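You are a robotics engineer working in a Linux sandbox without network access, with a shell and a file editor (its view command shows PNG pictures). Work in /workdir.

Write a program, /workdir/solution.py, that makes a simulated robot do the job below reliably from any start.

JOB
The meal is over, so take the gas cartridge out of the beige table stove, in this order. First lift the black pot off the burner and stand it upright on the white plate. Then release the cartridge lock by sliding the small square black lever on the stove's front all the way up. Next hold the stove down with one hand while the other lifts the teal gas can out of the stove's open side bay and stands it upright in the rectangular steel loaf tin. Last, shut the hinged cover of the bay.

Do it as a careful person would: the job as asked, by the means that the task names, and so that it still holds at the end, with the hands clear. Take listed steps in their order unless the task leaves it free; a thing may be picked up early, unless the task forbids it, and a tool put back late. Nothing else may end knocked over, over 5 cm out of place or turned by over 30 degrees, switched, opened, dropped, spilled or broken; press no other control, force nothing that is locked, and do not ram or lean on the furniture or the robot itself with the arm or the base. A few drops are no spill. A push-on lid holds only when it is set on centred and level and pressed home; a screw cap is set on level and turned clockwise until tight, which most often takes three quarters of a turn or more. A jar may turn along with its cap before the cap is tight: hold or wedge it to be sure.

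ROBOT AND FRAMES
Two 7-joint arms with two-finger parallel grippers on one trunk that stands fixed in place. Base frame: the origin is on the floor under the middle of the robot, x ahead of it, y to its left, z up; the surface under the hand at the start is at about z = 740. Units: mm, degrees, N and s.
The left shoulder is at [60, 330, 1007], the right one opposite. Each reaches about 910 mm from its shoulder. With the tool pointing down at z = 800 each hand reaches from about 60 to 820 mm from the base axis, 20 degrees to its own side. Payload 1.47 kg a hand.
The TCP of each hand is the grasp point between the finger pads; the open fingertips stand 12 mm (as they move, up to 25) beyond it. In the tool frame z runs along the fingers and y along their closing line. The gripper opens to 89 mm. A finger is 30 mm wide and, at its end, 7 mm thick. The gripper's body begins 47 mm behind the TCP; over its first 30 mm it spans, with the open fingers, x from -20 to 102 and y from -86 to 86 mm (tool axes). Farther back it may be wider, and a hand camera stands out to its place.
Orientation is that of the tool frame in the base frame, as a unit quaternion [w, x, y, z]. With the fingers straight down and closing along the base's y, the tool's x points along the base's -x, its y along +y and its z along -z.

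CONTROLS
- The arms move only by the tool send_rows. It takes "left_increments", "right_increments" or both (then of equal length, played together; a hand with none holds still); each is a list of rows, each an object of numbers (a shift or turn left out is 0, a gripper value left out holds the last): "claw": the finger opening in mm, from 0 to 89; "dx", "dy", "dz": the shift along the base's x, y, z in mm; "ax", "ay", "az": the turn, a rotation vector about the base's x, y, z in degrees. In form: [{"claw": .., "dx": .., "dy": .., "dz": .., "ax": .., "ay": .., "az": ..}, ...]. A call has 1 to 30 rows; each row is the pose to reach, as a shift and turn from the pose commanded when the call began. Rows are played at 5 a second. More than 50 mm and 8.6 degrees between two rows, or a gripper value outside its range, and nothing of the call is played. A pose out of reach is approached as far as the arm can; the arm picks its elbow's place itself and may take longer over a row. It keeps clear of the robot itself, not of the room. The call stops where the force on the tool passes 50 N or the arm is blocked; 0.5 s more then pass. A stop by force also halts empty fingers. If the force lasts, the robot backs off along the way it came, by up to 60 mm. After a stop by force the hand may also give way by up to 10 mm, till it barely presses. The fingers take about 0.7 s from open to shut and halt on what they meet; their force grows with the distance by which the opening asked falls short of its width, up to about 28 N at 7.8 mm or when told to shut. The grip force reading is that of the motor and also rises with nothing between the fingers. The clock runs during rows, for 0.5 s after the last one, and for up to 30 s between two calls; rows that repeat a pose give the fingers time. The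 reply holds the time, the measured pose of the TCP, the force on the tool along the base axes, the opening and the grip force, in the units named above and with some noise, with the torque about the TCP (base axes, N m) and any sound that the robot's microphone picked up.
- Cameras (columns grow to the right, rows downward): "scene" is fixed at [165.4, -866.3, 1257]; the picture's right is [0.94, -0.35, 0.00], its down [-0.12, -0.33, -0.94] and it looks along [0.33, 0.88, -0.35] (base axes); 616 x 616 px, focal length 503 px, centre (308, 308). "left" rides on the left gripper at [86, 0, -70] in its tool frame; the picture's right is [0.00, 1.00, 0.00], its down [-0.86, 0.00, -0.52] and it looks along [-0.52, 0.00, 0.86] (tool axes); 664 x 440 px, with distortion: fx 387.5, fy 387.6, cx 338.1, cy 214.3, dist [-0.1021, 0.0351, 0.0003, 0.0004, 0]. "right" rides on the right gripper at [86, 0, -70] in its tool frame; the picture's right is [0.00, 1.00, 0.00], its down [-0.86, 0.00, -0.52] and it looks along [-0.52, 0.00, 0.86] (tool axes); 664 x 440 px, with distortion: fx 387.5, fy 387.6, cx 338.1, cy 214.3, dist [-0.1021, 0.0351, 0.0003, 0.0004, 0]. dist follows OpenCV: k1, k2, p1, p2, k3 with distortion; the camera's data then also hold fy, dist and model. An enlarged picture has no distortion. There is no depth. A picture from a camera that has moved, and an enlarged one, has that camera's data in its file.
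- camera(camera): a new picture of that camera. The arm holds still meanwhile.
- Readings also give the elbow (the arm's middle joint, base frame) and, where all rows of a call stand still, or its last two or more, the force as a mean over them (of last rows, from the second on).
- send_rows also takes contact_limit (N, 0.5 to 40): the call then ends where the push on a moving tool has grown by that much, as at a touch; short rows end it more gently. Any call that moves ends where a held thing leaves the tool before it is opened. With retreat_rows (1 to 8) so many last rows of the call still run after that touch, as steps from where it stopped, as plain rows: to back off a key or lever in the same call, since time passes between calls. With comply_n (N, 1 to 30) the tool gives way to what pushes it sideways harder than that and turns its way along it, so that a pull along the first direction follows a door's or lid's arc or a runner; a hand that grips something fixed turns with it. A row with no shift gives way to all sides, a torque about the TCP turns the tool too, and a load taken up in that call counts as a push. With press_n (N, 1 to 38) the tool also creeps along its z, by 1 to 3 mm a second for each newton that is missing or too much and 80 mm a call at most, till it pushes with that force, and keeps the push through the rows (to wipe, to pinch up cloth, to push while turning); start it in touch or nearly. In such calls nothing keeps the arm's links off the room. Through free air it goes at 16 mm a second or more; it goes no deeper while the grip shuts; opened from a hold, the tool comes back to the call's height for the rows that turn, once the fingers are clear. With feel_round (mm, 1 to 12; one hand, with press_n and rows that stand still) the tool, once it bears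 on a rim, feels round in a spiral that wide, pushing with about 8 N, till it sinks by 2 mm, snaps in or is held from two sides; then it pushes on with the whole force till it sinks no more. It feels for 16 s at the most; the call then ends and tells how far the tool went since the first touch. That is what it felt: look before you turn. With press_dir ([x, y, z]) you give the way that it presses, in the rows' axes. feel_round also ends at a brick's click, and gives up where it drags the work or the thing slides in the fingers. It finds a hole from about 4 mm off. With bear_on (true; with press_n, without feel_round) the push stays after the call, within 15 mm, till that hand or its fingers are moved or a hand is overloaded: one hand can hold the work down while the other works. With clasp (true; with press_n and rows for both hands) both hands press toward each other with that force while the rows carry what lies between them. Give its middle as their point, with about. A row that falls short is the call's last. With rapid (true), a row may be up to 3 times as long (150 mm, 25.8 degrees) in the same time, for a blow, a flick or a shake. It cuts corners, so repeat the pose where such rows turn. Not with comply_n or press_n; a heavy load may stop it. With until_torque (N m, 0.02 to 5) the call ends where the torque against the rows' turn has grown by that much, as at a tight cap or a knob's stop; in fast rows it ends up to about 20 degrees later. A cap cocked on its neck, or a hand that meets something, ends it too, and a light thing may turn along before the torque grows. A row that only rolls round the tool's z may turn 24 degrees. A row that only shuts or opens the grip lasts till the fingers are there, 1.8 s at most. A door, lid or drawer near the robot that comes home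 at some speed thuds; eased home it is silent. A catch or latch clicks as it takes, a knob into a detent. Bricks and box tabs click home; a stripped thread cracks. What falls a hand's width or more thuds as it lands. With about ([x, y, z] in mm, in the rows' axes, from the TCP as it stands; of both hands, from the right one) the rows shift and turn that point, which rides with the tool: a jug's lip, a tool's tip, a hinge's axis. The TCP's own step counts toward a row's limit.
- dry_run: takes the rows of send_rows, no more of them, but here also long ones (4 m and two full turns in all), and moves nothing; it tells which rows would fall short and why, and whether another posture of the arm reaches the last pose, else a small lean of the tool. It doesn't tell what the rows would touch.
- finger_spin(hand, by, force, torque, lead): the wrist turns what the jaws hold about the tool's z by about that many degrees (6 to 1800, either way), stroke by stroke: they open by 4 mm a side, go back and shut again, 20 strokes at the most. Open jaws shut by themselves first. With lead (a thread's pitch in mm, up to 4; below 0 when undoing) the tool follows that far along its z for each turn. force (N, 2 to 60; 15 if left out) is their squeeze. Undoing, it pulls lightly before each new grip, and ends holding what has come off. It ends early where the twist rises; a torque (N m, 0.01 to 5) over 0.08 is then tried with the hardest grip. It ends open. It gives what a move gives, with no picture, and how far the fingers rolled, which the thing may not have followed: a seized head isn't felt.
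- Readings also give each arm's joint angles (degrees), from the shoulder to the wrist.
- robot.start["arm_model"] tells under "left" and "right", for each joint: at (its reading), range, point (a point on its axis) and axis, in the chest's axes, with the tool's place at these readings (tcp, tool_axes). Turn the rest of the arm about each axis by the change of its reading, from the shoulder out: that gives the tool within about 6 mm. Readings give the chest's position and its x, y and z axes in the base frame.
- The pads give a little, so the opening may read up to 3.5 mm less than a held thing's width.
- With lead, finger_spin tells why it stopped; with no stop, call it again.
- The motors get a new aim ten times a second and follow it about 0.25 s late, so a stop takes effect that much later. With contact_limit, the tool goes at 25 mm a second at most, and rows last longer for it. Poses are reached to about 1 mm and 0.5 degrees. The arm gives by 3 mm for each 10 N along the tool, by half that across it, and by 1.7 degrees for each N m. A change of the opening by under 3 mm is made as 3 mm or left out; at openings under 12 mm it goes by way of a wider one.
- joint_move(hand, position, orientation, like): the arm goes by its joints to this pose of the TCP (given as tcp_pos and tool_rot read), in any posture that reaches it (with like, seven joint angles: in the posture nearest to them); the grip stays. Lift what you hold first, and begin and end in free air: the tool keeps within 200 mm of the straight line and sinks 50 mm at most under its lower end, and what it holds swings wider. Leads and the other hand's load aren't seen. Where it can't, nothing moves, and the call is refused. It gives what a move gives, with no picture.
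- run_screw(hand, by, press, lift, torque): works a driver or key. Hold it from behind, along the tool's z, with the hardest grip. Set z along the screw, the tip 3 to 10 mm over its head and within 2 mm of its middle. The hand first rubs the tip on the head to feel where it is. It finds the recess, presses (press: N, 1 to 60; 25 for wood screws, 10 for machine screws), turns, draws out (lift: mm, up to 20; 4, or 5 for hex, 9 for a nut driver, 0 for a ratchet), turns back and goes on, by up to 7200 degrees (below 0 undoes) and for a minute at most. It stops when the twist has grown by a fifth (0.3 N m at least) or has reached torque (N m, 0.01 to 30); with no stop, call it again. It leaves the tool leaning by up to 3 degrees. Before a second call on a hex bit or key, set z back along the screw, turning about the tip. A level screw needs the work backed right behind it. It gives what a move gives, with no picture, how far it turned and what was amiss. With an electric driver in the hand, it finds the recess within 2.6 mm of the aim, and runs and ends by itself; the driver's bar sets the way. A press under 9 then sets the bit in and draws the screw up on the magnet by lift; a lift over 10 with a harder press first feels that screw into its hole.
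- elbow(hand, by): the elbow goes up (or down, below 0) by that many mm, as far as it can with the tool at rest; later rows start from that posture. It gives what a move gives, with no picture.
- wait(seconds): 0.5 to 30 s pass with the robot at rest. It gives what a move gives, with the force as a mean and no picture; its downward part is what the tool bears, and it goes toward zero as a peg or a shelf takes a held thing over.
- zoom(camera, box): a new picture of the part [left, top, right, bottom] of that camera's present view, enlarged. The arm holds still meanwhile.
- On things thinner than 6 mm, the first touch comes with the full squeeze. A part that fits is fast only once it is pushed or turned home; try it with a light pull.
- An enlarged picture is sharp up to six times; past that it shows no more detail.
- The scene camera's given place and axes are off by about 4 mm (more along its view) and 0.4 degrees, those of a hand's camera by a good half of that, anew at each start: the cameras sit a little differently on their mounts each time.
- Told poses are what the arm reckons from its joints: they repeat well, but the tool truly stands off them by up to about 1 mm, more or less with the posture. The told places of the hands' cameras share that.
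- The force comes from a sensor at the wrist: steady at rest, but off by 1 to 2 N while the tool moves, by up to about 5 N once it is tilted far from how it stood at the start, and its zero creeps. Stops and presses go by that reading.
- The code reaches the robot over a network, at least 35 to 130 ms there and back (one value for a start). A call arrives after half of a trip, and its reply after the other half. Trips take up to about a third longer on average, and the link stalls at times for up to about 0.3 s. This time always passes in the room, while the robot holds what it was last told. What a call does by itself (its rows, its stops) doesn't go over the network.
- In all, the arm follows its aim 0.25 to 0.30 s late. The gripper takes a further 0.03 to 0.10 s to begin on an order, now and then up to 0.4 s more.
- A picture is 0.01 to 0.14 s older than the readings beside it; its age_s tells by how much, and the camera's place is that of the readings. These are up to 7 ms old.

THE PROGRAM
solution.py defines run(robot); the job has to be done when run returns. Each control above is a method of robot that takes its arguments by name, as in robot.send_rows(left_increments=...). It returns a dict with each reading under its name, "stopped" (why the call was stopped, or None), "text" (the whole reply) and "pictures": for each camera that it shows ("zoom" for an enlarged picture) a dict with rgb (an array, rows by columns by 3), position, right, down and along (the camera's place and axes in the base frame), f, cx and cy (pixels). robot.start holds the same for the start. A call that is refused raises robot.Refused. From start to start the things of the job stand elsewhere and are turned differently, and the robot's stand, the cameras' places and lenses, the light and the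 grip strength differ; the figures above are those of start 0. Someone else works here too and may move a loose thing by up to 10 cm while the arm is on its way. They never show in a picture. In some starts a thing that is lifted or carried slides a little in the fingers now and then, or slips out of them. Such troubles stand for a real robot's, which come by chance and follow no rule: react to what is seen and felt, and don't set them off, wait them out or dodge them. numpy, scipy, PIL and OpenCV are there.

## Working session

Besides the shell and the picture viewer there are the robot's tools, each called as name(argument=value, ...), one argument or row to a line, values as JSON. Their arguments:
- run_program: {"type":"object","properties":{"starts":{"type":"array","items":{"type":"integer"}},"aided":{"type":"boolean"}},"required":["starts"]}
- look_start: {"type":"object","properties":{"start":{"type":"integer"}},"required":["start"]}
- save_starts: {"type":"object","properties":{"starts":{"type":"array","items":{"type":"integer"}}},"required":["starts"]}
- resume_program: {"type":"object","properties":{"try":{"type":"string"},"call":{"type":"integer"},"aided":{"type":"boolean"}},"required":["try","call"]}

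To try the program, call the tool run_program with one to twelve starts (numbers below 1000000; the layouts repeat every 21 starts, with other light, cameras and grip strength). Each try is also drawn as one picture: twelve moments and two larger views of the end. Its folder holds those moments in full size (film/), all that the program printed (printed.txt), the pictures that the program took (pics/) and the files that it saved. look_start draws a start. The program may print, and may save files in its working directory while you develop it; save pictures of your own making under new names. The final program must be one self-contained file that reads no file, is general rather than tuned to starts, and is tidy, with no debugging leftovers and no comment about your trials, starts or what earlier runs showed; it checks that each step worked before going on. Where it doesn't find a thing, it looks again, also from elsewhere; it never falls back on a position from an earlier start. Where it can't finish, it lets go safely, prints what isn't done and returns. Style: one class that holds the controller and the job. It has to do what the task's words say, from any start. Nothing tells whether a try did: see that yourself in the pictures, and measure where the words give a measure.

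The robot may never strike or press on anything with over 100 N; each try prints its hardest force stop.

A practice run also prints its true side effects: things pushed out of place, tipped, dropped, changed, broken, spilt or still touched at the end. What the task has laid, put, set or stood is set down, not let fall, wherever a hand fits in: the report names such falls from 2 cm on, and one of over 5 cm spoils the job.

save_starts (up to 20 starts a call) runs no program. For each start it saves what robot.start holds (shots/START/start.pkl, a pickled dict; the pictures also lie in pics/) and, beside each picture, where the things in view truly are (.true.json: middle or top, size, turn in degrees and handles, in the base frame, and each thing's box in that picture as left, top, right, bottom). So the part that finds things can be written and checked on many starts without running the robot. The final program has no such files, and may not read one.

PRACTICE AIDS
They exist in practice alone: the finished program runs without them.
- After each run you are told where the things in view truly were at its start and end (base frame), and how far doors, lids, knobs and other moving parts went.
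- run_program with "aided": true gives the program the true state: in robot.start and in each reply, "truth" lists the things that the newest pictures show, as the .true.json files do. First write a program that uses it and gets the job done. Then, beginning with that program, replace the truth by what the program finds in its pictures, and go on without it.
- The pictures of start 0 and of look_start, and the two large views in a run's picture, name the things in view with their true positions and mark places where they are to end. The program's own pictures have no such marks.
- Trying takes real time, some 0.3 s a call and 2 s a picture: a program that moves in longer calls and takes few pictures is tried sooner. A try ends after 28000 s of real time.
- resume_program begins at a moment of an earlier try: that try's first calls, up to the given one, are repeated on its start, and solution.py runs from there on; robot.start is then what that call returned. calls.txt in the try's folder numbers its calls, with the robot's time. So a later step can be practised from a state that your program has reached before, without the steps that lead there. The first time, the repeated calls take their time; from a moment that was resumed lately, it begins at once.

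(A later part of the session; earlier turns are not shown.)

run_program(
  starts=[236,237,238,239,240,241,242,243,244,245,246,247],
  aided=false,
)

```text
start 236: the program ran to its end; ended at 183 s after 133 calls; force stops 0; side effects: none; picture: runs/023_start236/film.png
truly, at the start (base frame, mm): earthenware pot middle [400.0, 45.0, 887.0], turned 90.0 degrees; lunch plate middle [796.0, 51.0, 751.0], turned 32.0 degrees; gas can lock lever middle [259.0, -47.0, 774.0], slid to 25.0 (shut 0.0, open 25.0); table gas stove middle [400.0, 0.0, 794.0], turned -90.0 degrees; butane can middle [402.0, -116.0, 844.0], turned 90.0 degrees; steel loaf tin middle [842.0, -254.0, 770.0], turned -24.0 degrees; gas can cover middle [403.0, -178.0, 870.0], turned to 110.0 degrees (shut 0.0, open 110.0); gas can claw middle [344.0, -104.0, 818.0], slid to 50.0 (shut 0.0, open 50.0); gas regulator pin middle [296.0, -116.0, 784.0], slid to 0.0 (shut 0.0, open 2.0); table gas stove knob knob middle [259.0, -115.0, 783.0], turned to 0.0 degrees (shut 0.0, open 150.0); chilli middle [409.0, -410.0, 752.0], turned 102.0 degrees; bamboo basket middle [455.0, -420.0, 758.0], turned 90.0 degrees; chilli middle [440.0, -412.0, 752.0], turned 98.0 degrees; chilli middle [470.0, -414.0, 752.0], turned 94.0 degrees; chilli middle [500.0, -416.0, 752.0], turned 90.0 degrees; rice bowl middle [380.0, 250.0, 768.0], turned 90.0 degrees
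truly, at the end (base frame, mm): earthenware pot middle [795.0, 49.0, 787.0], turned 109.0 degrees; lunch plate middle [796.0, 51.0, 751.0], turned 33.0 degrees; gas can lock lever middle [259.0, -48.0, 799.0], slid to 0.2 (shut 0.0, open 25.0); table gas stove middle [400.0, 0.0, 794.0], turned -90.0 degrees; butane can middle [842.0, -254.0, 836.0], turned 114.0 degrees; steel loaf tin middle [842.0, -254.0, 770.0], turned -24.0 degrees; gas can cover middle [403.0, -115.0, 824.0], turned to -0.0 degrees (shut 0.0, open 110.0); rice bowl middle [380.0, 250.0, 768.0], turned 90.0 degrees; spoon middle [399.0, 350.0, 743.0], turned 8.0 degrees; chilli middle [409.0, -410.0, 752.0], turned 102.0 degrees; chopstick middle [400.0, 390.0, 741.0], turned 8.0 degrees; chilli middle [440.0, -412.0, 752.0], turned 98.0 degrees; bamboo basket middle [455.0, -420.0, 758.0], turned 90.0 degrees; chopstick middle [400.0, 406.0, 741.0], turned 8.0 degrees; gas can claw middle [344.0, -54.0, 818.0], slid to 0.3 (shut 0.0, open 50.0); chilli middle [470.0, -414.0, 752.0], turned 94.0 degrees
truly, parts that move: gas can lock lever slides from 0 (shut) to 25 (open) mm: 25 at the start, 0.1 to 25 on the way, 0.2 at the end; gas can cover turns from 0 (shut) to 110 (open) degrees: 110 at the start, -0 to 110 on the way, -0 at the end; gas can claw slides from 0 (shut) to 50 (open) mm: 50 at the start, 0.1 to 50 on the way, 0.3 at the end; gas regulator pin slides from 0 (shut) to 2 (open) mm: 0 at the start, 0 to 0 on the way, 0 at the end; table gas stove knob knob turns from 0 (shut) to 150 (open) degrees: 0 at the start, 0 to 0 on the way, 0 at the end
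The pot is on the plate, the gas can is in the tin and the cover is shut.

start 237: the program ran to its end; ended at 197 s after 131 calls; force stops 0; side effects: none; picture: runs/023_start237/film.png
truly, at the start (base frame, mm): earthenware pot middle [400.0, 95.0, 887.0], turned 90.0 degrees; lunch plate middle [875.0, 164.0, 751.0], turned -8.0 degrees; gas can lock lever middle [258.0, 3.0, 774.0], slid to 25.0 (shut 0.0, open 25.0); table gas stove middle [400.0, 50.0, 794.0], turned -90.0 degrees; butane can middle [402.0, -66.0, 844.0], turned 90.0 degrees; steel loaf tin middle [762.0, -277.0, 770.0], turned 80.0 degrees; gas can cover middle [403.0, -128.0, 870.0], turned to 110.0 degrees (shut 0.0, open 110.0); gas can claw middle [344.0, -54.0, 818.0], slid to 50.0 (shut 0.0, open 50.0); gas regulator pin middle [296.0, -66.0, 784.0], slid to 0.0 (shut 0.0, open 2.0); table gas stove knob knob middle [259.0, -65.0, 783.0], turned to 0.0 degrees (shut 0.0, open 150.0); bamboo basket middle [455.0, -370.0, 758.0], turned 90.0 degrees; chilli middle [409.0, -360.0, 752.0], turned 102.0 degrees; chilli middle [440.0, -362.0, 752.0], turned 98.0 degrees; chilli middle [470.0, -364.0, 752.0], turned 94.0 degrees; chilli middle [500.0, -366.0, 752.0], turned 90.0 degrees; rice bowl middle [380.0, 300.0, 768.0], turned 90.0 degrees
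truly, at the end (base frame, mm): earthenware pot middle [873.0, 163.0, 787.0], turned 118.0 degrees; lunch plate middle [874.0, 165.0, 751.0], turned -8.0 degrees; gas can lock lever middle [258.0, 2.0, 799.0], slid to 0.1 (shut 0.0, open 25.0); table gas stove middle [400.0, 50.0, 794.0], turned -90.0 degrees; butane can middle [763.0, -276.0, 836.0], turned 112.0 degrees; steel loaf tin middle [762.0, -277.0, 770.0], turned 80.0 degrees; gas can cover middle [403.0, -66.0, 824.0], turned to -0.0 degrees (shut 0.0, open 110.0); rice bowl middle [380.0, 300.0, 768.0], turned 90.0 degrees; chilli middle [409.0, -360.0, 752.0], turned 102.0 degrees; chilli middle [440.0, -362.0, 752.0], turned 98.0 degrees; bamboo basket middle [455.0, -370.0, 758.0], turned 90.0 degrees; chilli middle [470.0, -364.0, 752.0], turned 94.0 degrees; chilli middle [500.0, -366.0, 752.0], turned 90.0 degrees; spoon middle [399.0, 400.0, 743.0], turned 8.0 degrees; chopstick middle [400.0, 440.0, 741.0], turned 8.0 degrees; chopstick middle [400.0, 456.0, 741.0], turned 8.0 degrees
truly, parts that move: gas can lock lever slides from 0 (shut) to 25 (open) mm: 25 at the start, 0 to 25 on the way, 0.1 at the end; gas can cover turns from 0 (shut) to 110 (open) degrees: 110 at the start, -0 to 110 on the way, -0 at the end; gas can claw slides from 0 (shut) to 50 (open) mm: 50 at the start, 0 to 50 on the way, 0.2 at the end; gas regulator pin slides from 0 (shut) to 2 (open) mm: 0 at the start, 0 to 0 on the way, 0 at the end; table gas stove knob knob turns from 0 (shut) to 150 (open) degrees: 0 at the start, 0 to 0 on the way, 0 at the end
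The pot is on the plate, the gas can is in the tin and the cover is shut.

start 238: the program ran to its end; ended at 188 s after 131 calls; force stops 0; side effects: none; picture: runs/023_start238/film.png
truly, at the start (base frame, mm): earthenware pot middle [434.0, 10.0, 887.0], turned 94.0 degrees; lunch plate middle [728.0, 73.0, 751.0], turned 59.0 degrees; gas can lock lever middle [299.0, -92.0, 774.0], slid to 25.0 (shut 0.0, open 25.0); table gas stove middle [437.0, -35.0, 794.0], turned -86.0 degrees; butane can middle [447.0, -151.0, 844.0], turned 94.0 degrees; steel loaf tin middle [764.0, -236.0, 770.0], turned 61.0 degrees; gas can cover middle [453.0, -212.0, 870.0], turned to 110.0 degrees (shut 0.0, open 110.0); gas can claw middle [389.0, -142.0, 818.0], slid to 50.0 (shut 0.0, open 50.0); table gas stove knob knob middle [305.0, -160.0, 783.0], turned to 0.0 degrees (shut 0.0, open 150.0); rice bowl middle [430.0, 250.0, 768.0], turned 90.0 degrees
truly, at the end (base frame, mm): earthenware pot middle [726.0, 72.0, 787.0], turned 108.0 degrees; lunch plate middle [727.0, 74.0, 751.0], turned 59.0 degrees; gas can lock lever middle [299.0, -93.0, 799.0], slid to 0.1 (shut 0.0, open 25.0); table gas stove middle [437.0, -35.0, 794.0], turned -86.0 degrees; butane can middle [765.0, -235.0, 836.0], turned 116.0 degrees; steel loaf tin middle [764.0, -236.0, 770.0], turned 61.0 degrees; gas can cover middle [448.0, -150.0, 824.0], turned to -0.0 degrees (shut 0.0, open 110.0); rice bowl middle [430.0, 250.0, 768.0], turned 90.0 degrees; gas can claw middle [385.0, -93.0, 818.0], slid to 0.2 (shut 0.0, open 50.0); gas regulator pin middle [342.0, -159.0, 784.0], slid to 0.0 (shut 0.0, open 2.0); table gas stove knob knob middle [305.0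, -160.0, 783.0], turned to 0.0 degrees (shut 0.0, open 150.0); chopstick middle [450.0, 390.0, 741.0], turned 8.0 degrees; spoon middle [449.0, 350.0, 743.0], turned 8.0 degrees; chilli middle [459.0, -410.0, 752.0], turned 102.0 degrees; chopstick middle [450.0, 406.0, 741.0], turned 8.0 degrees; chilli middle [490.0, -412.0, 752.0], turned 98.0 degrees
truly, parts that move: gas can lock lever slides from 0 (shut) to 25 (open) mm: 25 at the start, -0 to 25 on the way, 0.1 at the end; gas can cover turns from 0 (shut) to 110 (open) degrees: 110 at the start, -0 to 110 on the way, -0 at the end; gas can claw slides from 0 (shut) to 50 (open) mm: 50 at the start, -0 to 50 on the way, 0.2 at the end; table gas stove knob knob turns from 0 (shut) to 150 (open) degrees: 0 at the start, 0 to 0 on the way, 0 at the end; gas regulator pin slides from 0 (shut) to 2 (open) mm: 0 at the start, 0 to 0 on the way, 0 at the end
The pot is on the plate, the gas can is in the tin and the cover is shut.

start 239: the program ran to its end; ended at 185 s after 132 calls; force stops 0; side effects: none; picture: runs/023_start239/film.png
truly, at the start (base frame, mm): earthenware pot middle [400.0, 145.0, 887.0], turned 90.0 degrees; lunch plate middle [758.0, 80.0, 751.0], turned 51.0 degrees; gas can lock lever middle [258.0, 53.0, 774.0], slid to 25.0 (shut 0.0, open 25.0); table gas stove middle [400.0, 100.0, 794.0], turned -90.0 degrees; butane can middle [402.0, -16.0, 844.0], turned 90.0 degrees; steel loaf tin middle [847.0, -195.0, 770.0], turned 141.0 degrees; gas can cover middle [403.0, -78.0, 870.0], turned to 110.0 degrees (shut 0.0, open 110.0); gas can claw middle [344.0, -4.0, 818.0], slid to 50.0 (shut 0.0, open 50.0); chilli middle [409.0, -310.0, 752.0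], turned 102.0 degrees; bamboo basket middle [455.0, -320.0, 758.0], turned 90.0 degrees; chilli middle [440.0, -312.0, 752.0], turned 98.0 degrees; chilli middle [470.0, -314.0, 752.0], turned 94.0 degrees; chilli middle [500.0, -316.0, 752.0], turned 90.0 degrees; table gas stove knob knob middle [259.0, -15.0, 783.0], turned to 0.0 degrees (shut 0.0, open 150.0); rice bowl middle [380.0, 350.0, 768.0], turned 90.0 degrees
truly, at the end (base frame, mm): earthenware pot middle [757.0, 79.0, 787.0], turned 110.0 degrees; lunch plate middle [757.0, 81.0, 751.0], turned 51.0 degrees; gas can lock lever middle [259.0, 53.0, 799.0], slid to 0.1 (shut 0.0, open 25.0); table gas stove middle [400.0, 100.0, 794.0], turned -90.0 degrees; butane can middle [848.0, -195.0, 836.0], turned 117.0 degrees; steel loaf tin middle [847.0, -195.0, 770.0], turned 141.0 degrees; gas can cover middle [403.0, -15.0, 824.0], turned to -0.0 degrees (shut 0.0, open 110.0); rice bowl middle [380.0, 350.0, 768.0], turned 90.0 degrees; chilli middle [409.0, -310.0, 752.0], turned 102.0 degrees; chilli middle [440.0, -312.0, 752.0], turned 98.0 degrees; bamboo basket middle [455.0, -320.0, 758.0], turned 90.0 degrees; chilli middle [470.0, -314.0, 752.0], turned 94.0 degrees; chilli middle [500.0, -316.0, 752.0], turned 90.0 degrees; gas can claw middle [344.0, 46.0, 818.0], slid to 0.2 (shut 0.0, open 50.0); spoon middle [399.0, 450.0, 743.0], turned 8.0 degrees; chopstick middle [400.0, 490.0, 741.0], turned 8.0 degrees
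truly, parts that move: gas can lock lever slides from 0 (shut) to 25 (open) mm: 25 at the start, 0 to 25 on the way, 0.1 at the end; gas can cover turns from 0 (shut) to 110 (open) degrees: 110 at the start, -0 to 110 on the way, -0 at the end; gas can claw slides from 0 (shut) to 50 (open) mm: 50 at the start, 0 to 50 on the way, 0.2 at the end; table gas stove knob knob turns from 0 (shut) to 150 (open) degrees: 0 at the start, 0 to 0 on the way, 0 at the end; gas regulator pin slides from 0 (shut) to 2 (open) mm: 0 at the start, 0 to 0 on the way, 0 at the end
The pot is on the plate, the gas can is in the tin and the cover is shut.

start 240: the program ran to its end; ended at 194 s after 132 calls; force stops 0; side effects: none; picture: runs/023_start240/film.png
truly, at the start (base frame, mm): earthenware pot middle [450.0, 95.0, 887.0], turned 90.0 degrees; lunch plate middle [748.0, 96.0, 751.0], turned 96.0 degrees; gas can lock lever middle [308.0, 3.0, 774.0], slid to 25.0 (shut 0.0, open 25.0); table gas stove middle [450.0, 50.0, 794.0], turned -90.0 degrees; butane can middle [452.0, -66.0, 844.0], turned 90.0 degrees; steel loaf tin middle [723.0, -293.0, 770.0], turned 52.0 degrees; gas can cover middle [453.0, -128.0, 870.0], turned to 110.0 degrees (shut 0.0, open 110.0); gas can claw middle [394.0, -54.0, 818.0], slid to 50.0 (shut 0.0, open 50.0); table gas stove knob knob middle [309.0, -65.0, 783.0], turned to 0.0 degrees (shut 0.0, open 150.0); rice bowl middle [430.0, 300.0, 768.0], turned 90.0 degrees; chilli middle [459.0, -360.0, 752.0], turned 102.0 degrees; chilli middle [490.0, -362.0, 752.0], turned 98.0 degrees; bamboo basket middle [505.0, -370.0, 758.0], turned 90.0 degrees; chilli middle [520.0, -364.0, 752.0], turned 94.0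 degrees; chilli middle [550.0, -366.0, 752.0], turned 90.0 degrees; spoon middle [449.0, 400.0, 743.0], turned 8.0 degrees
truly, at the end (base frame, mm): earthenware pot middle [747.0, 96.0, 787.0], turned 110.0 degrees; lunch plate middle [747.0, 97.0, 751.0], turned 96.0 degrees; gas can lock lever middle [309.0, 3.0, 799.0], slid to 0.1 (shut 0.0, open 25.0); table gas stove middle [450.0, 50.0, 794.0], turned -90.0 degrees; butane can middle [723.0, -294.0, 836.0], turned 111.0 degrees; steel loaf tin middle [723.0, -293.0, 770.0], turned 52.0 degrees; gas can cover middle [453.0, -65.0, 824.0], turned to -0.0 degrees (shut 0.0, open 110.0); rice bowl middle [430.0, 300.0, 768.0], turned 90.0 degrees; chilli middle [459.0, -360.0, 752.0], turned 102.0 degrees; chilli middle [490.0, -362.0, 752.0], turned 98.0 degrees; bamboo basket middle [505.0, -370.0, 758.0], turned 90.0 degrees; chilli middle [520.0, -364.0, 752.0], turned 94.0 degrees; spoon middle [449.0, 400.0, 743.0], turned 8.0 degrees; chopstick middle [450.0, 440.0, 741.0], turned 8.0 degrees; chilli middle [550.0, -366.0, 752.0], turned 90.0 degrees; chopstick middle [450.0, 456.0, 741.0], turned 8.0 degrees
truly, parts that move: gas can lock lever slides from 0 (shut) to 25 (open) mm: 25 at the start, 0 to 25 on the way, 0.1 at the end; gas can cover turns from 0 (shut) to 110 (open) degrees: 110 at the start, -0 to 110 on the way, -0 at the end; gas can claw slides from 0 (shut) to 50 (open) mm: 50 at the start, 0 to 50 on the way, 0.2 at the end; table gas stove knob knob turns from 0 (shut) to 150 (open) degrees: 0 at the start, 0 to 0 on the way, 0 at the end; gas regulator pin slides from 0 (shut) to 2 (open) mm: 0 at the start, 0 to 0 on the way, 0 at the end
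The pot is on the plate, the gas can is in the tin and the cover is shut.

start 241: the program ran to its end; ended at 185 s after 132 calls; force stops 0; side effects: none; picture: runs/023_start241/film.png
truly, at the start (base frame, mm): earthenware pot middle [400.0, 145.0, 887.0], turned 90.0 degrees; lunch plate middle [691.0, 109.0, 751.0], turned 173.0 degrees; gas can lock lever middle [258.0, 53.0, 774.0], slid to 25.0 (shut 0.0, open 25.0); table gas stove middle [400.0, 100.0, 794.0], turned -90.0 degrees; butane can middle [402.0, -17.0, 844.0], turned 90.0 degrees; steel loaf tin middle [845.0, -147.0, 770.0], turned 153.0 degrees; gas can cover middle [403.0, -78.0, 870.0], turned to 110.0 degrees (shut 0.0, open 110.0); gas can claw middle [344.0, -4.0, 818.0], slid to 50.0 (shut 0.0, open 50.0); gas regulator pin middle [296.0, -16.0, 784.0], slid to 0.0 (shut 0.0, open 2.0); table gas stove knob knob middle [259.0, -15.0, 783.0], turned to 0.0 degrees (shut 0.0, open 150.0); rice bowl middle [380.0, 350.0, 768.0], turned 90.0 degrees; chilli middle [409.0, -311.0, 752.0], turned 102.0 degrees; chilli middle [440.0, -313.0, 752.0], turned 98.0 degrees; bamboo basket middle [455.0, -320.0, 758.0], turned 90.0 degrees; chilli middle [470.0, -315.0, 752.0], turned 94.0 degrees; chilli middle [500.0, -316.0, 752.0], turned 90.0 degrees
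truly, at the end (base frame, mm): earthenware pot middle [689.0, 107.0, 787.0], turned 110.0 degrees; lunch plate middle [690.0, 109.0, 751.0], turned 173.0 degrees; gas can lock lever middle [259.0, 52.0, 799.0], slid to 0.1 (shut 0.0, open 25.0); table gas stove middle [400.0, 100.0, 794.0], turned -90.0 degrees; butane can middle [845.0, -148.0, 836.0], turned 121.0 degrees; steel loaf tin middle [845.0, -147.0, 770.0], turned 153.0 degrees; gas can cover middle [403.0, -16.0, 824.0], turned to -0.0 degrees (shut 0.0, open 110.0); rice bowl middle [380.0, 350.0, 768.0], turned 90.0 degrees; chilli middle [409.0, -311.0, 752.0], turned 102.0 degrees; chilli middle [440.0, -313.0, 752.0], turned 98.0 degrees; bamboo basket middle [455.0, -320.0, 758.0], turned 90.0 degrees; chilli middle [470.0, -315.0, 752.0], turned 94.0 degrees; chilli middle [500.0, -316.0, 752.0], turned 90.0 degrees; gas can claw middle [344.0, 46.0, 818.0], slid to 0.2 (shut 0.0, open 50.0); spoon middle [399.0, 450.0, 743.0], turned 8.0 degrees; chopstick middle [400.0, 490.0, 741.0], turned 8.0 degrees
truly, parts that move: gas can lock lever slides from 0 (shut) to 25 (open) mm: 25 at the start, -0 to 25 on the way, 0.1 at the end; gas can cover turns from 0 (shut) to 110 (open) degrees: 110 at the start, -0 to 110 on the way, -0 at the end; gas can claw slides from 0 (shut) to 50 (open) mm: 50 at the start, -0 to 50 on the way, 0.2 at the end; gas regulator pin slides from 0 (shut) to 2 (open) mm: 0 at the start, 0 to 0 on the way, 0 at the end; table gas stove knob knob turns from 0 (shut) to 150 (open) degrees: 0 at the start, 0 to 0 on the way, 0 at the end
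The pot is on the plate, the gas can is in the tin and the cover is shut.

start 242: the program ran to its end; ended at 191 s after 131 calls; force stops 0; side effects: none; picture: runs/023_start242/film.png
truly, at the start (base frame, mm): earthenware pot middle [395.0, 61.0, 887.0], turned 87.0 degrees; lunch plate middle [857.0, 162.0, 751.0], turned -36.0 degrees; gas can lock lever middle [249.0, -24.0, 774.0], slid to 25.0 (shut 0.0, open 25.0); table gas stove middle [393.0, 16.0, 794.0], turned -93.0 degrees; butane can middle [389.0, -100.0, 844.0], turned 87.0 degrees; steel loaf tin middle [616.0, 53.0, 770.0], turned 30.0 degrees; gas can cover middle [387.0, -162.0, 870.0], turned to 110.0 degrees (shut 0.0, open 110.0); gas can claw middle [332.0, -85.0, 818.0], slid to 50.0 (shut 0.0, open 50.0); rice bowl middle [380.0, 350.0, 768.0], turned 90.0 degrees; gas regulator pin middle [283.0, -95.0, 784.0], slid to 0.0 (shut 0.0, open 2.0); table gas stove knob knob middle [247.0, -92.0, 783.0], turned to 0.0 degrees (shut 0.0, open 150.0); chilli middle [409.0, -310.0, 752.0], turned 102.0 degrees; chilli middle [440.0, -312.0, 752.0], turned 98.0 degrees; bamboo basket middle [455.0, -320.0, 758.0], turned 90.0 degrees; spoon middle [399.0, 450.0, 743.0], turned 8.0 degrees; chilli middle [470.0, -314.0, 752.0], turned 94.0 degrees
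truly, at the end (base frame, mm): earthenware pot middle [855.0, 161.0, 787.0], turned 117.0 degrees; lunch plate middle [856.0, 163.0, 751.0], turned -36.0 degrees; gas can lock lever middle [249.0, -25.0, 799.0], slid to 0.2 (shut 0.0, open 25.0); table gas stove middle [393.0, 16.0, 794.0], turned -93.0 degrees; butane can middle [616.0, 54.0, 836.0], turned 143.0 degrees; steel loaf tin middle [616.0, 53.0, 770.0], turned 30.0 degrees; gas can cover middle [390.0, -100.0, 824.0], turned to -0.0 degrees (shut 0.0, open 110.0); rice bowl middle [380.0, 350.0, 768.0], turned 90.0 degrees; chilli middle [409.0, -310.0, 752.0], turned 102.0 degrees; chilli middle [440.0, -312.0, 752.0], turned 98.0 degrees; bamboo basket middle [455.0, -320.0, 758.0], turned 90.0 degrees; chilli middle [470.0, -314.0, 752.0], turned 94.0 degrees; chilli middle [500.0, -316.0, 752.0], turned 90.0 degrees; gas can claw middle [334.0, -35.0, 818.0], slid to 0.3 (shut 0.0, open 50.0); spoon middle [399.0, 450.0, 743.0], turned 8.0 degrees; gas regulator pin middle [284.0, -96.0, 784.0], slid to 0.0 (shut 0.0, open 2.0)
truly, parts that move: gas can lock lever slides from 0 (shut) to 25 (open) mm: 25 at the start, 0.1 to 25 on the way, 0.2 at the end; gas can cover turns from 0 (shut) to 110 (open) degrees: 110 at the start, -0 to 110 on the way, -0 at the end; gas can claw slides from 0 (shut) to 50 (open) mm: 50 at the start, 0.1 to 50 on the way, 0.3 at the end; gas regulator pin slides from 0 (shut) to 2 (open) mm: 0 at the start, 0 to 0 on the way, 0 at the end; table gas stove knob knob turns from 0 (shut) to 150 (open) degrees: 0 at the start, 0 to 0 on the way, 0 at the end
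The pot is on the plate, the gas can is in the tin and the cover is shut.

start 243: the program ran to its end; ended at 188 s after 132 calls; force stops 0; side effects: none; picture: runs/023_start243/film.png
truly, at the start (base frame, mm): earthenware pot middle [450.0, 95.0, 887.0], turned 90.0 degrees; lunch plate middle [779.0, 93.0, 751.0], turned 169.0 degrees; gas can lock lever middle [308.0, 3.0, 774.0], slid to 25.0 (shut 0.0, open 25.0); table gas stove middle [450.0, 50.0, 794.0], turned -90.0 degrees; butane can middle [452.0, -67.0, 844.0], turned 90.0 degrees; steel loaf tin middle [868.0, -128.0, 770.0], turned -31.0 degrees; gas can cover middle [453.0, -128.0, 870.0], turned to 110.0 degrees (shut 0.0, open 110.0); rice bowl middle [430.0, 300.0, 768.0], turned 90.0 degrees; gas can claw middle [394.0, -54.0, 818.0], slid to 50.0 (shut 0.0, open 50.0); gas regulator pin middle [346.0, -66.0, 784.0], slid to 0.0 (shut 0.0, open 2.0); table gas stove knob knob middle [309.0, -65.0, 783.0], turned to 0.0 degrees (shut 0.0, open 150.0); spoon middle [449.0, 400.0, 743.0], turned 8.0 degrees; chopstick middle [450.0, 440.0, 741.0], turned 8.0 degrees; chopstick middle [450.0, 456.0, 741.0], turned 8.0 degrees; chilli middle [459.0, -361.0, 752.0], turned 102.0 degrees
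truly, at the end (base frame, mm): earthenware pot middle [778.0, 91.0, 787.0], turned 110.0 degrees; lunch plate middle [778.0, 93.0, 751.0], turned 169.0 degrees; gas can lock lever middle [309.0, 2.0, 799.0], slid to 0.1 (shut 0.0, open 25.0); table gas stove middle [450.0, 50.0, 794.0], turned -90.0 degrees; butane can middle [868.0, -128.0, 836.0], turned 122.0 degrees; steel loaf tin middle [868.0, -128.0, 770.0], turned -31.0 degrees; gas can cover middle [453.0, -66.0, 824.0], turned to -0.0 degrees (shut 0.0, open 110.0); rice bowl middle [430.0, 300.0, 768.0], turned 90.0 degrees; chilli middle [459.0, -361.0, 752.0], turned 102.0 degrees; chilli middle [490.0, -363.0, 752.0], turned 98.0 degrees; bamboo basket middle [505.0, -370.0, 758.0], turned 90.0 degrees; chilli middle [520.0, -365.0, 752.0], turned 94.0 degrees; spoon middle [449.0, 400.0, 743.0], turned 8.0 degrees; chopstick middle [450.0, 440.0, 741.0], turned 8.0 degrees; chilli middle [550.0, -366.0, 752.0], turned 90.0 degrees; chopstick middle [450.0, 456.0, 741.0], turned 8.0 degrees
truly, parts that move: gas can lock lever slides from 0 (shut) to 25 (open) mm: 25 at the start, 0 to 25 on the way, 0.1 at the end; gas can cover turns from 0 (shut) to 110 (open) degrees: 110 at the start, -0 to 110 on the way, -0 at the end; gas can claw slides from 0 (shut) to 50 (open) mm: 50 at the start, 0 to 50 on the way, 0.2 at the end; gas regulator pin slides from 0 (shut) to 2 (open) mm: 0 at the start, 0 to 0 on the way, -0 at the end; table gas stove knob knob turns from 0 (shut) to 150 (open) degrees: 0 at the start, 0 to 0 on the way, 0 at the end
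The pot is on the plate, the gas can is in the tin and the cover is shut.

start 244: the program ran to its end; ended at 186 s after 132 calls; force stops 0; side effects: none; picture: runs/023_start244/film.png
truly, at the start (base frame, mm): earthenware pot middle [334.0, 73.0, 887.0], turned 93.0 degrees; lunch plate middle [606.0, 7.0, 751.0], turned -76.0 degrees; gas can lock lever middle [199.0, -28.0, 774.0], slid to 25.0 (shut 0.0, open 25.0); table gas stove middle [337.0, 28.0, 794.0], turned -86.0 degrees; butane can middle [346.0, -88.0, 844.0], turned 93.0 degrees; steel loaf tin middle [872.0, -16.0, 770.0], turned -175.0 degrees; gas can cover middle [351.0, -149.0, 870.0], turned to 110.0 degrees (shut 0.0, open 110.0); gas can claw middle [287.0, -79.0, 818.0], slid to 50.0 (shut 0.0, open 50.0); table gas stove knob knob middle [203.0, -95.0, 783.0], turned to 0.0 degrees (shut 0.0, open 150.0); chilli middle [409.0, -311.0, 752.0], turned 102.0 degrees; chilli middle [440.0, -313.0, 752.0], turned 98.0 degrees; bamboo basket middle [455.0, -320.0, 758.0], turned 90.0 degrees; chilli middle [470.0, -315.0, 752.0], turned 94.0 degrees; chilli middle [500.0, -316.0, 752.0], turned 90.0 degrees
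truly, at the end (base frame, mm): earthenware pot middle [605.0, 6.0, 787.0], turned 99.0 degrees; lunch plate middle [606.0, 7.0, 751.0], turned -76.0 degrees; gas can lock lever middle [199.0, -29.0, 799.0], slid to 0.2 (shut 0.0, open 25.0); table gas stove middle [337.0, 27.0, 794.0], turned -86.0 degrees; butane can middle [873.0, -16.0, 836.0], turned 129.0 degrees; steel loaf tin middle [872.0, -16.0, 770.0], turned -175.0 degrees; gas can cover middle [347.0, -88.0, 824.0], turned to -0.0 degrees (shut 0.0, open 110.0); rice bowl middle [380.0, 350.0, 768.0], turned 90.0 degrees; chilli middle [409.0, -311.0, 752.0], turned 102.0 degrees; chilli middle [440.0, -313.0, 752.0], turned 98.0 degrees; bamboo basket middle [455.0, -320.0, 758.0], turned 90.0 degrees; chilli middle [470.0, -315.0, 752.0], turned 94.0 degrees; chilli middle [500.0, -316.0, 752.0], turned 90.0 degrees; spoon middle [399.0, 450.0, 743.0], turned 8.0 degrees; gas can claw middle [284.0, -30.0, 818.0], slid to 0.5 (shut 0.0, open 50.0); chopstick middle [400.0, 490.0, 741.0], turned 8.0 degrees
truly, parts that move: gas can lock lever slides from 0 (shut) to 25 (open) mm: 25 at the start, 0.1 to 25 on the way, 0.2 at the end; gas can cover turns from 0 (shut) to 110 (open) degrees: 110 at the start, -0 to 110 on the way, -0 at the end; gas can claw slides from 0 (shut) to 50 (open) mm: 50 at the start, 0.2 to 50 on the way, 0.5 at the end; table gas stove knob knob turns from 0 (shut) to 150 (open) degrees: 0 at the start, 0 to 0 on the way, 0 at the end; gas regulator pin slides from 0 (shut) to 2 (open) mm: 0 at the start, 0 to 0 on the way, -0 at the end
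The pot is on the plate, the gas can is in the tin and the cover is shut.

start 245: the program ran to its end; ended at 182 s after 131 calls; force stops 0; side effects: none; picture: runs/023_start245/film.png
truly, at the start (base frame, mm): earthenware pot middle [400.0, 95.0, 887.0], turned 90.0 degrees; lunch plate middle [803.0, 107.0, 751.0], turned -21.0 degrees; gas can lock lever middle [258.0, 3.0, 774.0], slid to 25.0 (shut 0.0, open 25.0); table gas stove middle [400.0, 50.0, 794.0], turned -90.0 degrees; butane can middle [402.0, -67.0, 844.0], turned 90.0 degrees; steel loaf tin middle [767.0, -260.0, 770.0], turned 109.0 degrees; gas can cover middle [403.0, -128.0, 870.0], turned to 110.0 degrees (shut 0.0, open 110.0); gas can claw middle [344.0, -54.0, 818.0], slid to 50.0 (shut 0.0, open 50.0); gas regulator pin middle [296.0, -66.0, 784.0], slid to 0.0 (shut 0.0, open 2.0); table gas stove knob knob middle [259.0, -65.0, 783.0], turned to 0.0 degrees (shut 0.0, open 150.0); rice bowl middle [380.0, 300.0, 768.0], turned 90.0 degrees
truly, at the end (base frame, mm): earthenware pot middle [802.0, 105.0, 787.0], turned 113.0 degrees; lunch plate middle [803.0, 107.0, 751.0], turned -21.0 degrees; gas can lock lever middle [259.0, 2.0, 799.0], slid to 0.2 (shut 0.0, open 25.0); table gas stove middle [400.0, 50.0, 794.0], turned -90.0 degrees; butane can middle [767.0, -260.0, 836.0], turned 114.0 degrees; steel loaf tin middle [767.0, -260.0, 770.0], turned 108.0 degrees; gas can cover middle [403.0, -66.0, 824.0], turned to -0.0 degrees (shut 0.0, open 110.0); rice bowl middle [380.0, 300.0, 768.0], turned 90.0 degrees; chilli middle [409.0, -361.0, 752.0], turned 102.0 degrees; chilli middle [440.0, -363.0, 752.0], turned 98.0 degrees;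 bamboo basket middle [455.0, -370.0, 758.0], turned 90.0 degrees; chilli middle [470.0, -365.0, 752.0], turned 94.0 degrees; chilli middle [500.0, -366.0, 752.0], turned 90.0 degrees; spoon middle [399.0, 400.0, 743.0], turned 8.0 degrees; chopstick middle [400.0, 440.0, 741.0], turned 8.0 degrees; chopstick middle [400.0, 456.0, 741.0], turned 8.0 degrees
truly, parts that move: gas can lock lever slides from 0 (shut) to 25 (open) mm: 25 at the start, 0.1 to 25 on the way, 0.2 at the end; gas can cover turns from 0 (shut) to 110 (open) degrees: 110 at the start, -0 to 110 on the way, -0 at the end; gas can claw slides from 0 (shut) to 50 (open) mm: 50 at the start, 0.3 to 50 on the way, 0.5 at the end; gas regulator pin slides from 0 (shut) to 2 (open) mm: 0 at the start, 0 to 0 on the way, 0 at the end; table gas stove knob knob turns from 0 (shut) to 150 (open) degrees: 0 at the start, 0 to 0 on the way, 0 at the end
The pot is on the plate, the gas can is in the tin and the cover is shut.

start 246: the program ran to its end; ended at 187 s after 133 calls; force stops 0; side effects: none; picture: runs/023_start246/film.png
truly, at the start (base frame, mm): earthenware pot middle [450.0, 145.0, 887.0], turned 90.0 degrees; lunch plate middle [692.0, 224.0, 751.0], turned -7.0 degrees; gas can lock lever middle [308.0, 53.0, 774.0], slid to 25.0 (shut 0.0, open 25.0); table gas stove middle [450.0, 100.0, 794.0], turned -90.0 degrees; butane can middle [452.0, -16.0, 844.0], turned 90.0 degrees; steel loaf tin middle [759.0, -98.0, 770.0], turned -68.0 degrees; gas can cover middle [453.0, -78.0, 870.0], turned to 110.0 degrees (shut 0.0, open 110.0); gas can claw middle [394.0, -4.0, 818.0], slid to 50.0 (shut 0.0, open 50.0); table gas stove knob knob middle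 [309.0, -15.0, 783.0], turned to 0.0 degrees (shut 0.0, open 150.0); chilli middle [459.0, -310.0, 752.0], turned 102.0 degrees; chilli middle [490.0, -312.0, 752.0], turned 98.0 degrees; bamboo basket middle [505.0, -320.0, 758.0], turned 90.0 degrees; chilli middle [520.0, -314.0, 752.0], turned 94.0 degrees; chilli middle [550.0, -316.0, 752.0], turned 90.0 degrees; rice bowl middle [430.0, 350.0, 768.0], turned 90.0 degrees
truly, at the end (base frame, mm): earthenware pot middle [691.0, 223.0, 787.0], turned 119.0 degrees; lunch plate middle [691.0, 224.0, 751.0], turned -7.0 degrees; gas can lock lever middle [309.0, 53.0, 799.0], slid to 0.1 (shut 0.0, open 25.0); table gas stove middle [450.0, 100.0, 794.0], turned -90.0 degrees; butane can middle [759.0, -98.0, 836.0], turned 126.0 degrees; steel loaf tin middle [759.0, -98.0, 770.0], turned -68.0 degrees; gas can cover middle [453.0, -15.0, 824.0], turned to -0.0 degrees (shut 0.0, open 110.0); rice bowl middle [430.0, 350.0, 768.0], turned 90.0 degrees; chilli middle [459.0, -310.0, 752.0], turned 102.0 degrees; chilli middle [490.0, -312.0, 752.0], turned 98.0 degrees; bamboo basket middle [505.0, -320.0, 758.0], turned 90.0 degrees; chilli middle [520.0, -314.0, 752.0], turned 94.0 degrees; gas can claw middle [394.0, 46.0, 818.0], slid to 0.2 (shut 0.0, open 50.0); chilli middle [550.0, -316.0, 752.0], turned 90.0 degrees; spoon middle [449.0, 450.0, 743.0], turned 8.0 degrees; chopstick middle [450.0, 490.0, 741.0], turned 8.0 degrees
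truly, parts that move: gas can lock lever slides from 0 (shut) to 25 (open) mm: 25 at the start, -0 to 25 on the way, 0.1 at the end; gas can cover turns from 0 (shut) to 110 (open) degrees: 110 at the start, -0 to 110 on the way, -0 at the end; gas can claw slides from 0 (shut) to 50 (open) mm: 50 at the start, 0 to 50 on the way, 0.2 at the end; table gas stove knob knob turns from 0 (shut) to 150 (open) degrees: 0 at the start, 0 to 0 on the way, 0 at the end; gas regulator pin slides from 0 (shut) to 2 (open) mm: 0 at the start, 0 to 0 on the way, 0 at the end
The pot is on the plate, the gas can is in the tin and the cover is shut.

start 247: the program ran to its end; ended at 190 s after 131 calls; force stops 0; side effects: none; picture: runs/023_start247/film.png
truly, at the start (base frame, mm): earthenware pot middle [431.0, 52.0, 887.0], turned 86.0 degrees; lunch plate middle [872.0, 153.0, 751.0], turned 89.0 degrees; gas can lock lever middle [283.0, -29.0, 774.0], slid to 25.0 (shut 0.0, open 25.0); table gas stove middle [428.0, 7.0, 794.0], turned -94.0 degrees; butane can middle [421.0, -109.0, 844.0], turned 86.0 degrees; steel loaf tin middle [755.0, -92.0, 770.0], turned 152.0 degrees; gas can cover middle [417.0, -170.0, 870.0], turned to 110.0 degrees (shut 0.0, open 110.0); gas can claw middle [364.0, -92.0, 818.0], slid to 50.0 (shut 0.0, open 50.0); table gas stove knob knob middle [279.0, -97.0, 783.0], turned to 0.0 degrees (shut 0.0, open 150.0); chilli middle [409.0, -360.0, 752.0], turned 102.0 degrees; bamboo basket middle [455.0, -370.0, 758.0], turned 90.0 degrees; rice bowl middle [380.0, 300.0, 768.0], turned 90.0 degrees; chilli middle [440.0, -362.0, 752.0], turned 98.0 degrees; chilli middle [470.0, -364.0, 752.0], turned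 94.0 degrees; chilli middle [500.0, -366.0, 752.0], turned 90.0 degrees; spoon middle [399.0, 400.0, 743.0], turned 8.0 degrees
truly, at the end (base frame, mm): earthenware pot middle [871.0, 152.0, 787.0], turned 117.0 degrees; lunch plate middle [872.0, 154.0, 751.0], turned 89.0 degrees; gas can lock lever middle [283.0, -30.0, 799.0], slid to 0.1 (shut 0.0, open 25.0); table gas stove middle [428.0, 7.0, 794.0], turned -94.0 degrees; butane can middle [755.0, -91.0, 836.0], turned 127.0 degrees; steel loaf tin middle [755.0, -92.0, 770.0], turned 152.0 degrees; gas can cover middle [422.0, -108.0, 824.0], turned to -0.0 degrees (shut 0.0, open 110.0); rice bowl middle [380.0, 300.0, 768.0], turned 90.0 degrees; chilli middle [409.0, -360.0, 752.0], turned 102.0 degrees; chilli middle [440.0, -362.0, 752.0], turned 98.0 degrees; bamboo basket middle [455.0, -370.0, 758.0], turned 90.0 degrees; chilli middle [470.0, -364.0, 752.0], turned 94.0 degrees; chilli middle [500.0, -366.0, 752.0], turned 90.0 degrees; spoon middle [399.0, 400.0, 743.0], turned 8.0 degrees; gas can claw middle [368.0, -43.0, 818.0], slid to 0.2 (shut 0.0, open 50.0); gas regulator pin middle [315.0, -101.0, 784.0], slid to 0.0 (shut 0.0, open 2.0)
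truly, parts that move: gas can lock lever slides from 0 (shut) to 25 (open) mm: 25 at the start, 0 to 25 on the way, 0.1 at the end; gas can cover turns from 0 (shut) to 110 (open) degrees: 110 at the start, -0 to 110 on the way, -0 at the end; gas can claw slides from 0 (shut) to 50 (open) mm: 50 at the start, 0 to 50 on the way, 0.2 at the end; table gas stove knob knob turns from 0 (shut) to 150 (open) degrees: 0 at the start, 0 to 0 on the way, 0 at the end; gas regulator pin slides from 0 (shut) to 2 (open) mm: 0 at the start, 0 to 0 on the way, 0 at the end
The pot is on the plate, the gas can is in the tin and the cover is shut.
```

View /workdir/runs/023_start242/film.png

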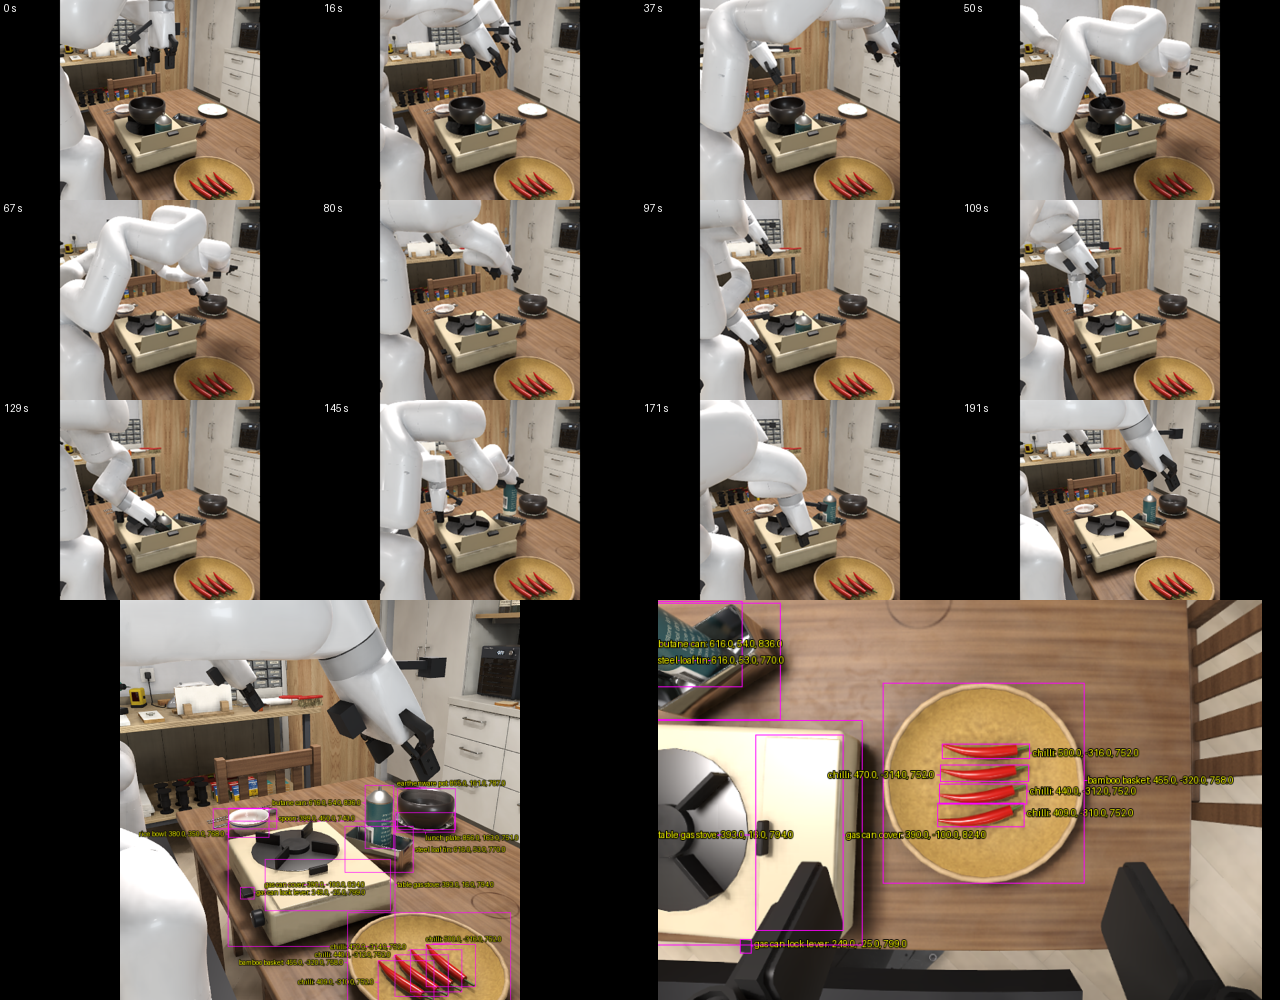

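View /workdir/runs/023_start237/film.png

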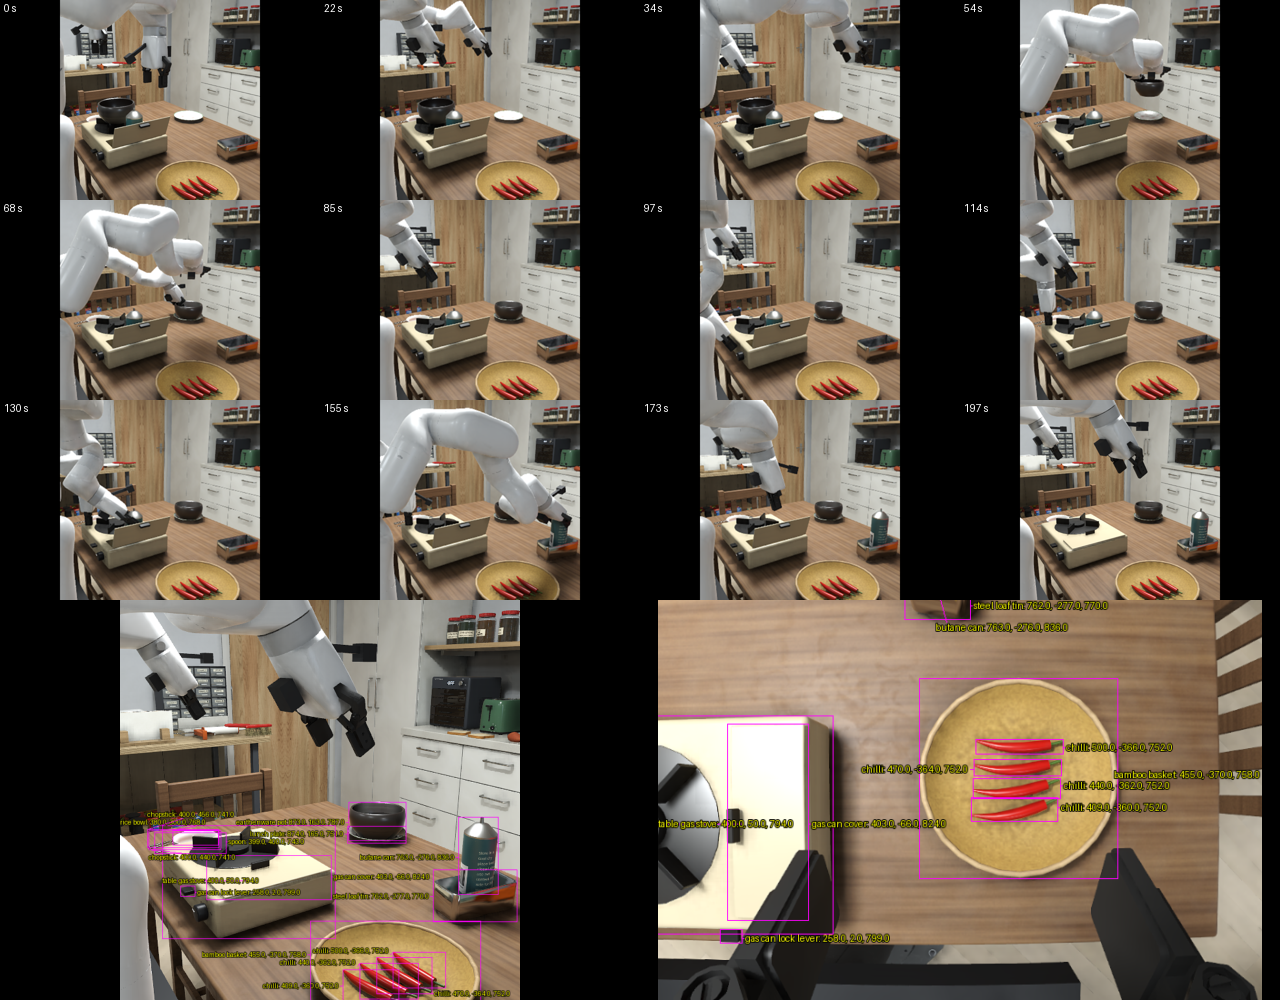

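```bash
cd /workdir && ls runs/023_start236; for d in runs/023_*; do echo "$d: $(wc -l < $d/calls.txt) calls; printed: $(cat $d/printed.txt)"; done; sed -n 1,140p runs/023_start237/calls.txt | cut -c1-170 | head -140; cmp solution.py dev/main.py && echo same; grep -n -i -E "open\(|truth|pickle|imwrite|debug|start [0-9]" solution.py; python3 -m pyflakes solution.py 2>&1 | head
```

```text
calls.txt
film
film.png
pics
printed.txt
solution.py
runs/023_start236: 133 calls; printed: The pot is on the plate, the gas can is in the tin and the cover is shut.
runs/023_start237: 131 calls; printed: The pot is on the plate, the gas can is in the tin and the cover is shut.
runs/023_start238: 131 calls; printed: The pot is on the plate, the gas can is in the tin and the cover is shut.
runs/023_start239: 132 calls; printed: The pot is on the plate, the gas can is in the tin and the cover is shut.
runs/023_start240: 132 calls; printed: The pot is on the plate, the gas can is in the tin and the cover is shut.
runs/023_start241: 132 calls; printed: The pot is on the plate, the gas can is in the tin and the cover is shut.
runs/023_start242: 131 calls; printed: The pot is on the plate, the gas can is in the tin and the cover is shut.
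runs/023_start243: 132 calls; printed: The pot is on the plate, the gas can is in the tin and the cover is shut.
runs/023_start244: 132 calls; printed: The pot is on the plate, the gas can is in the tin and the cover is shut.
runs/023_start245: 131 calls; printed: The pot is on the plate, the gas can is in the tin and the cover is shut.
runs/023_start246: 133 calls; printed: The pot is on the plate, the gas can is in the tin and the cover is shut.
runs/023_start247: 131 calls; printed: The pot is on the plate, the gas can is in the tin and the cover is shut.
1 3.7 s joint_move
2 8.1 s joint_move
3 9.2 s wait
4 9.3 s camera
5 11.0 s joint_move
6 12.2 s wait
7 12.3 s camera
8 14.8 s joint_move
9 15.9 s wait
10 16.1 s camera
11 18.5 s joint_move
12 19.6 s wait
13 19.8 s camera
14 22.2 s joint_move
15 23.4 s wait
16 23.5 s camera
17 26.2 s joint_move
18 27.3 s wait
19 27.4 s camera
20 29.9 s joint_move
21 31.1 s wait
22 31.2 s camera
23 34.4 s joint_move
24 35.5 s wait
25 35.6 s camera
26 38.2 s send_rows
27 41.5 s send_rows
28 43.1 s send_rows
29 46.2 s joint_move
30 47.3 s wait
31 47.4 s camera
32 49.4 s send_rows
33 54.4 s send_rows
34 55.6 s wait
35 55.7 s camera
36 58.1 s send_rows
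37 59.2 s wait
38 59.4 s camera
39 61.4 s send_rows
40 63.6 s send_rows
41 64.7 s wait
42 64.9 s camera
43 68.4 s send_rows
44 70.7 s send_rows
45 71.9 s wait
46 72.0 s camera
47 73.7 s send_rows
48 76.3 s joint_move
49 79.0 s joint_move
50 80.0 s send_rows
51 81.1 s wait
52 81.3 s camera
53 82.6 s send_rows
54 85.0 s joint_move
55 86.1 s wait
56 86.2 s camera
57 88.4 s send_rows
58 89.8 s send_rows
59 91.7 s send_rows
60 93.7 s send_rows
61 95.2 s send_rows
62 96.7 s send_rows
63 98.0 s send_rows
64 99.6 s send_rows
65 101.0 s send_rows
66 102.4 s joint_move
67 103.7 s send_rows
68 104.9 s wait
69 105.0 s camera
70 107.4 s joint_move
71 108.5 s send_rows
72 109.9 s send_rows
73 111.7 s send_rows
74 114.5 s send_rows
75 116.3 s send_rows
76 118.0 s joint_move
77 119.1 s send_rows
78 120.2 s wait
79 120.3 s camera
80 122.0 s send_rows
81 123.1 s wait
82 123.2 s camera
83 126.1 s send_rows
84 127.2 s wait
85 127.4 s camera
86 128.3 s send_rows
87 129.9 s send_rows
88 131.8 s send_rows
89 134.1 s send_rows
90 135.2 s wait
91 135.3 s camera
92 136.6 s send_rows
93 139.5 s send_rows
94 140.9 s elbow
95 142.0 s wait
96 142.1 s camera
97 145.6 s send_rows
98 147.0 s elbow
99 148.4 s send_rows
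100 149.6 s wait
101 149.7 s camera
102 151.1 s send_rows
103 154.9 s send_rows
104 156.3 s send_rows
105 158.6 s send_rows
106 159.7 s wait
107 159.8 s camera
108 161.5 s send_rows
109 162.6 s wait
110 162.7 s camera
111 164.7 s send_rows
112 165.5 s send_rows
113 167.0 s joint_move
114 168.0 s send_rows
115 170.4 s joint_move
116 171.5 s wait
117 171.6 s camera
118 173.4 s send_rows
119 174.7 s send_rows
120 178.1 s send_rows
121 180.2 s send_rows
122 181.9 s send_rows
123 183.5 s send_rows
124 187.2 s send_rows
125 188.2 s send_rows
126 189.8 s send_rows
127 191.0 s joint_move
128 192.4 s send_rows
129 193.5 s wait
130 193.7 s camera
131 196.7 s joint_move
same
python3.13: No module named pyflakes
```

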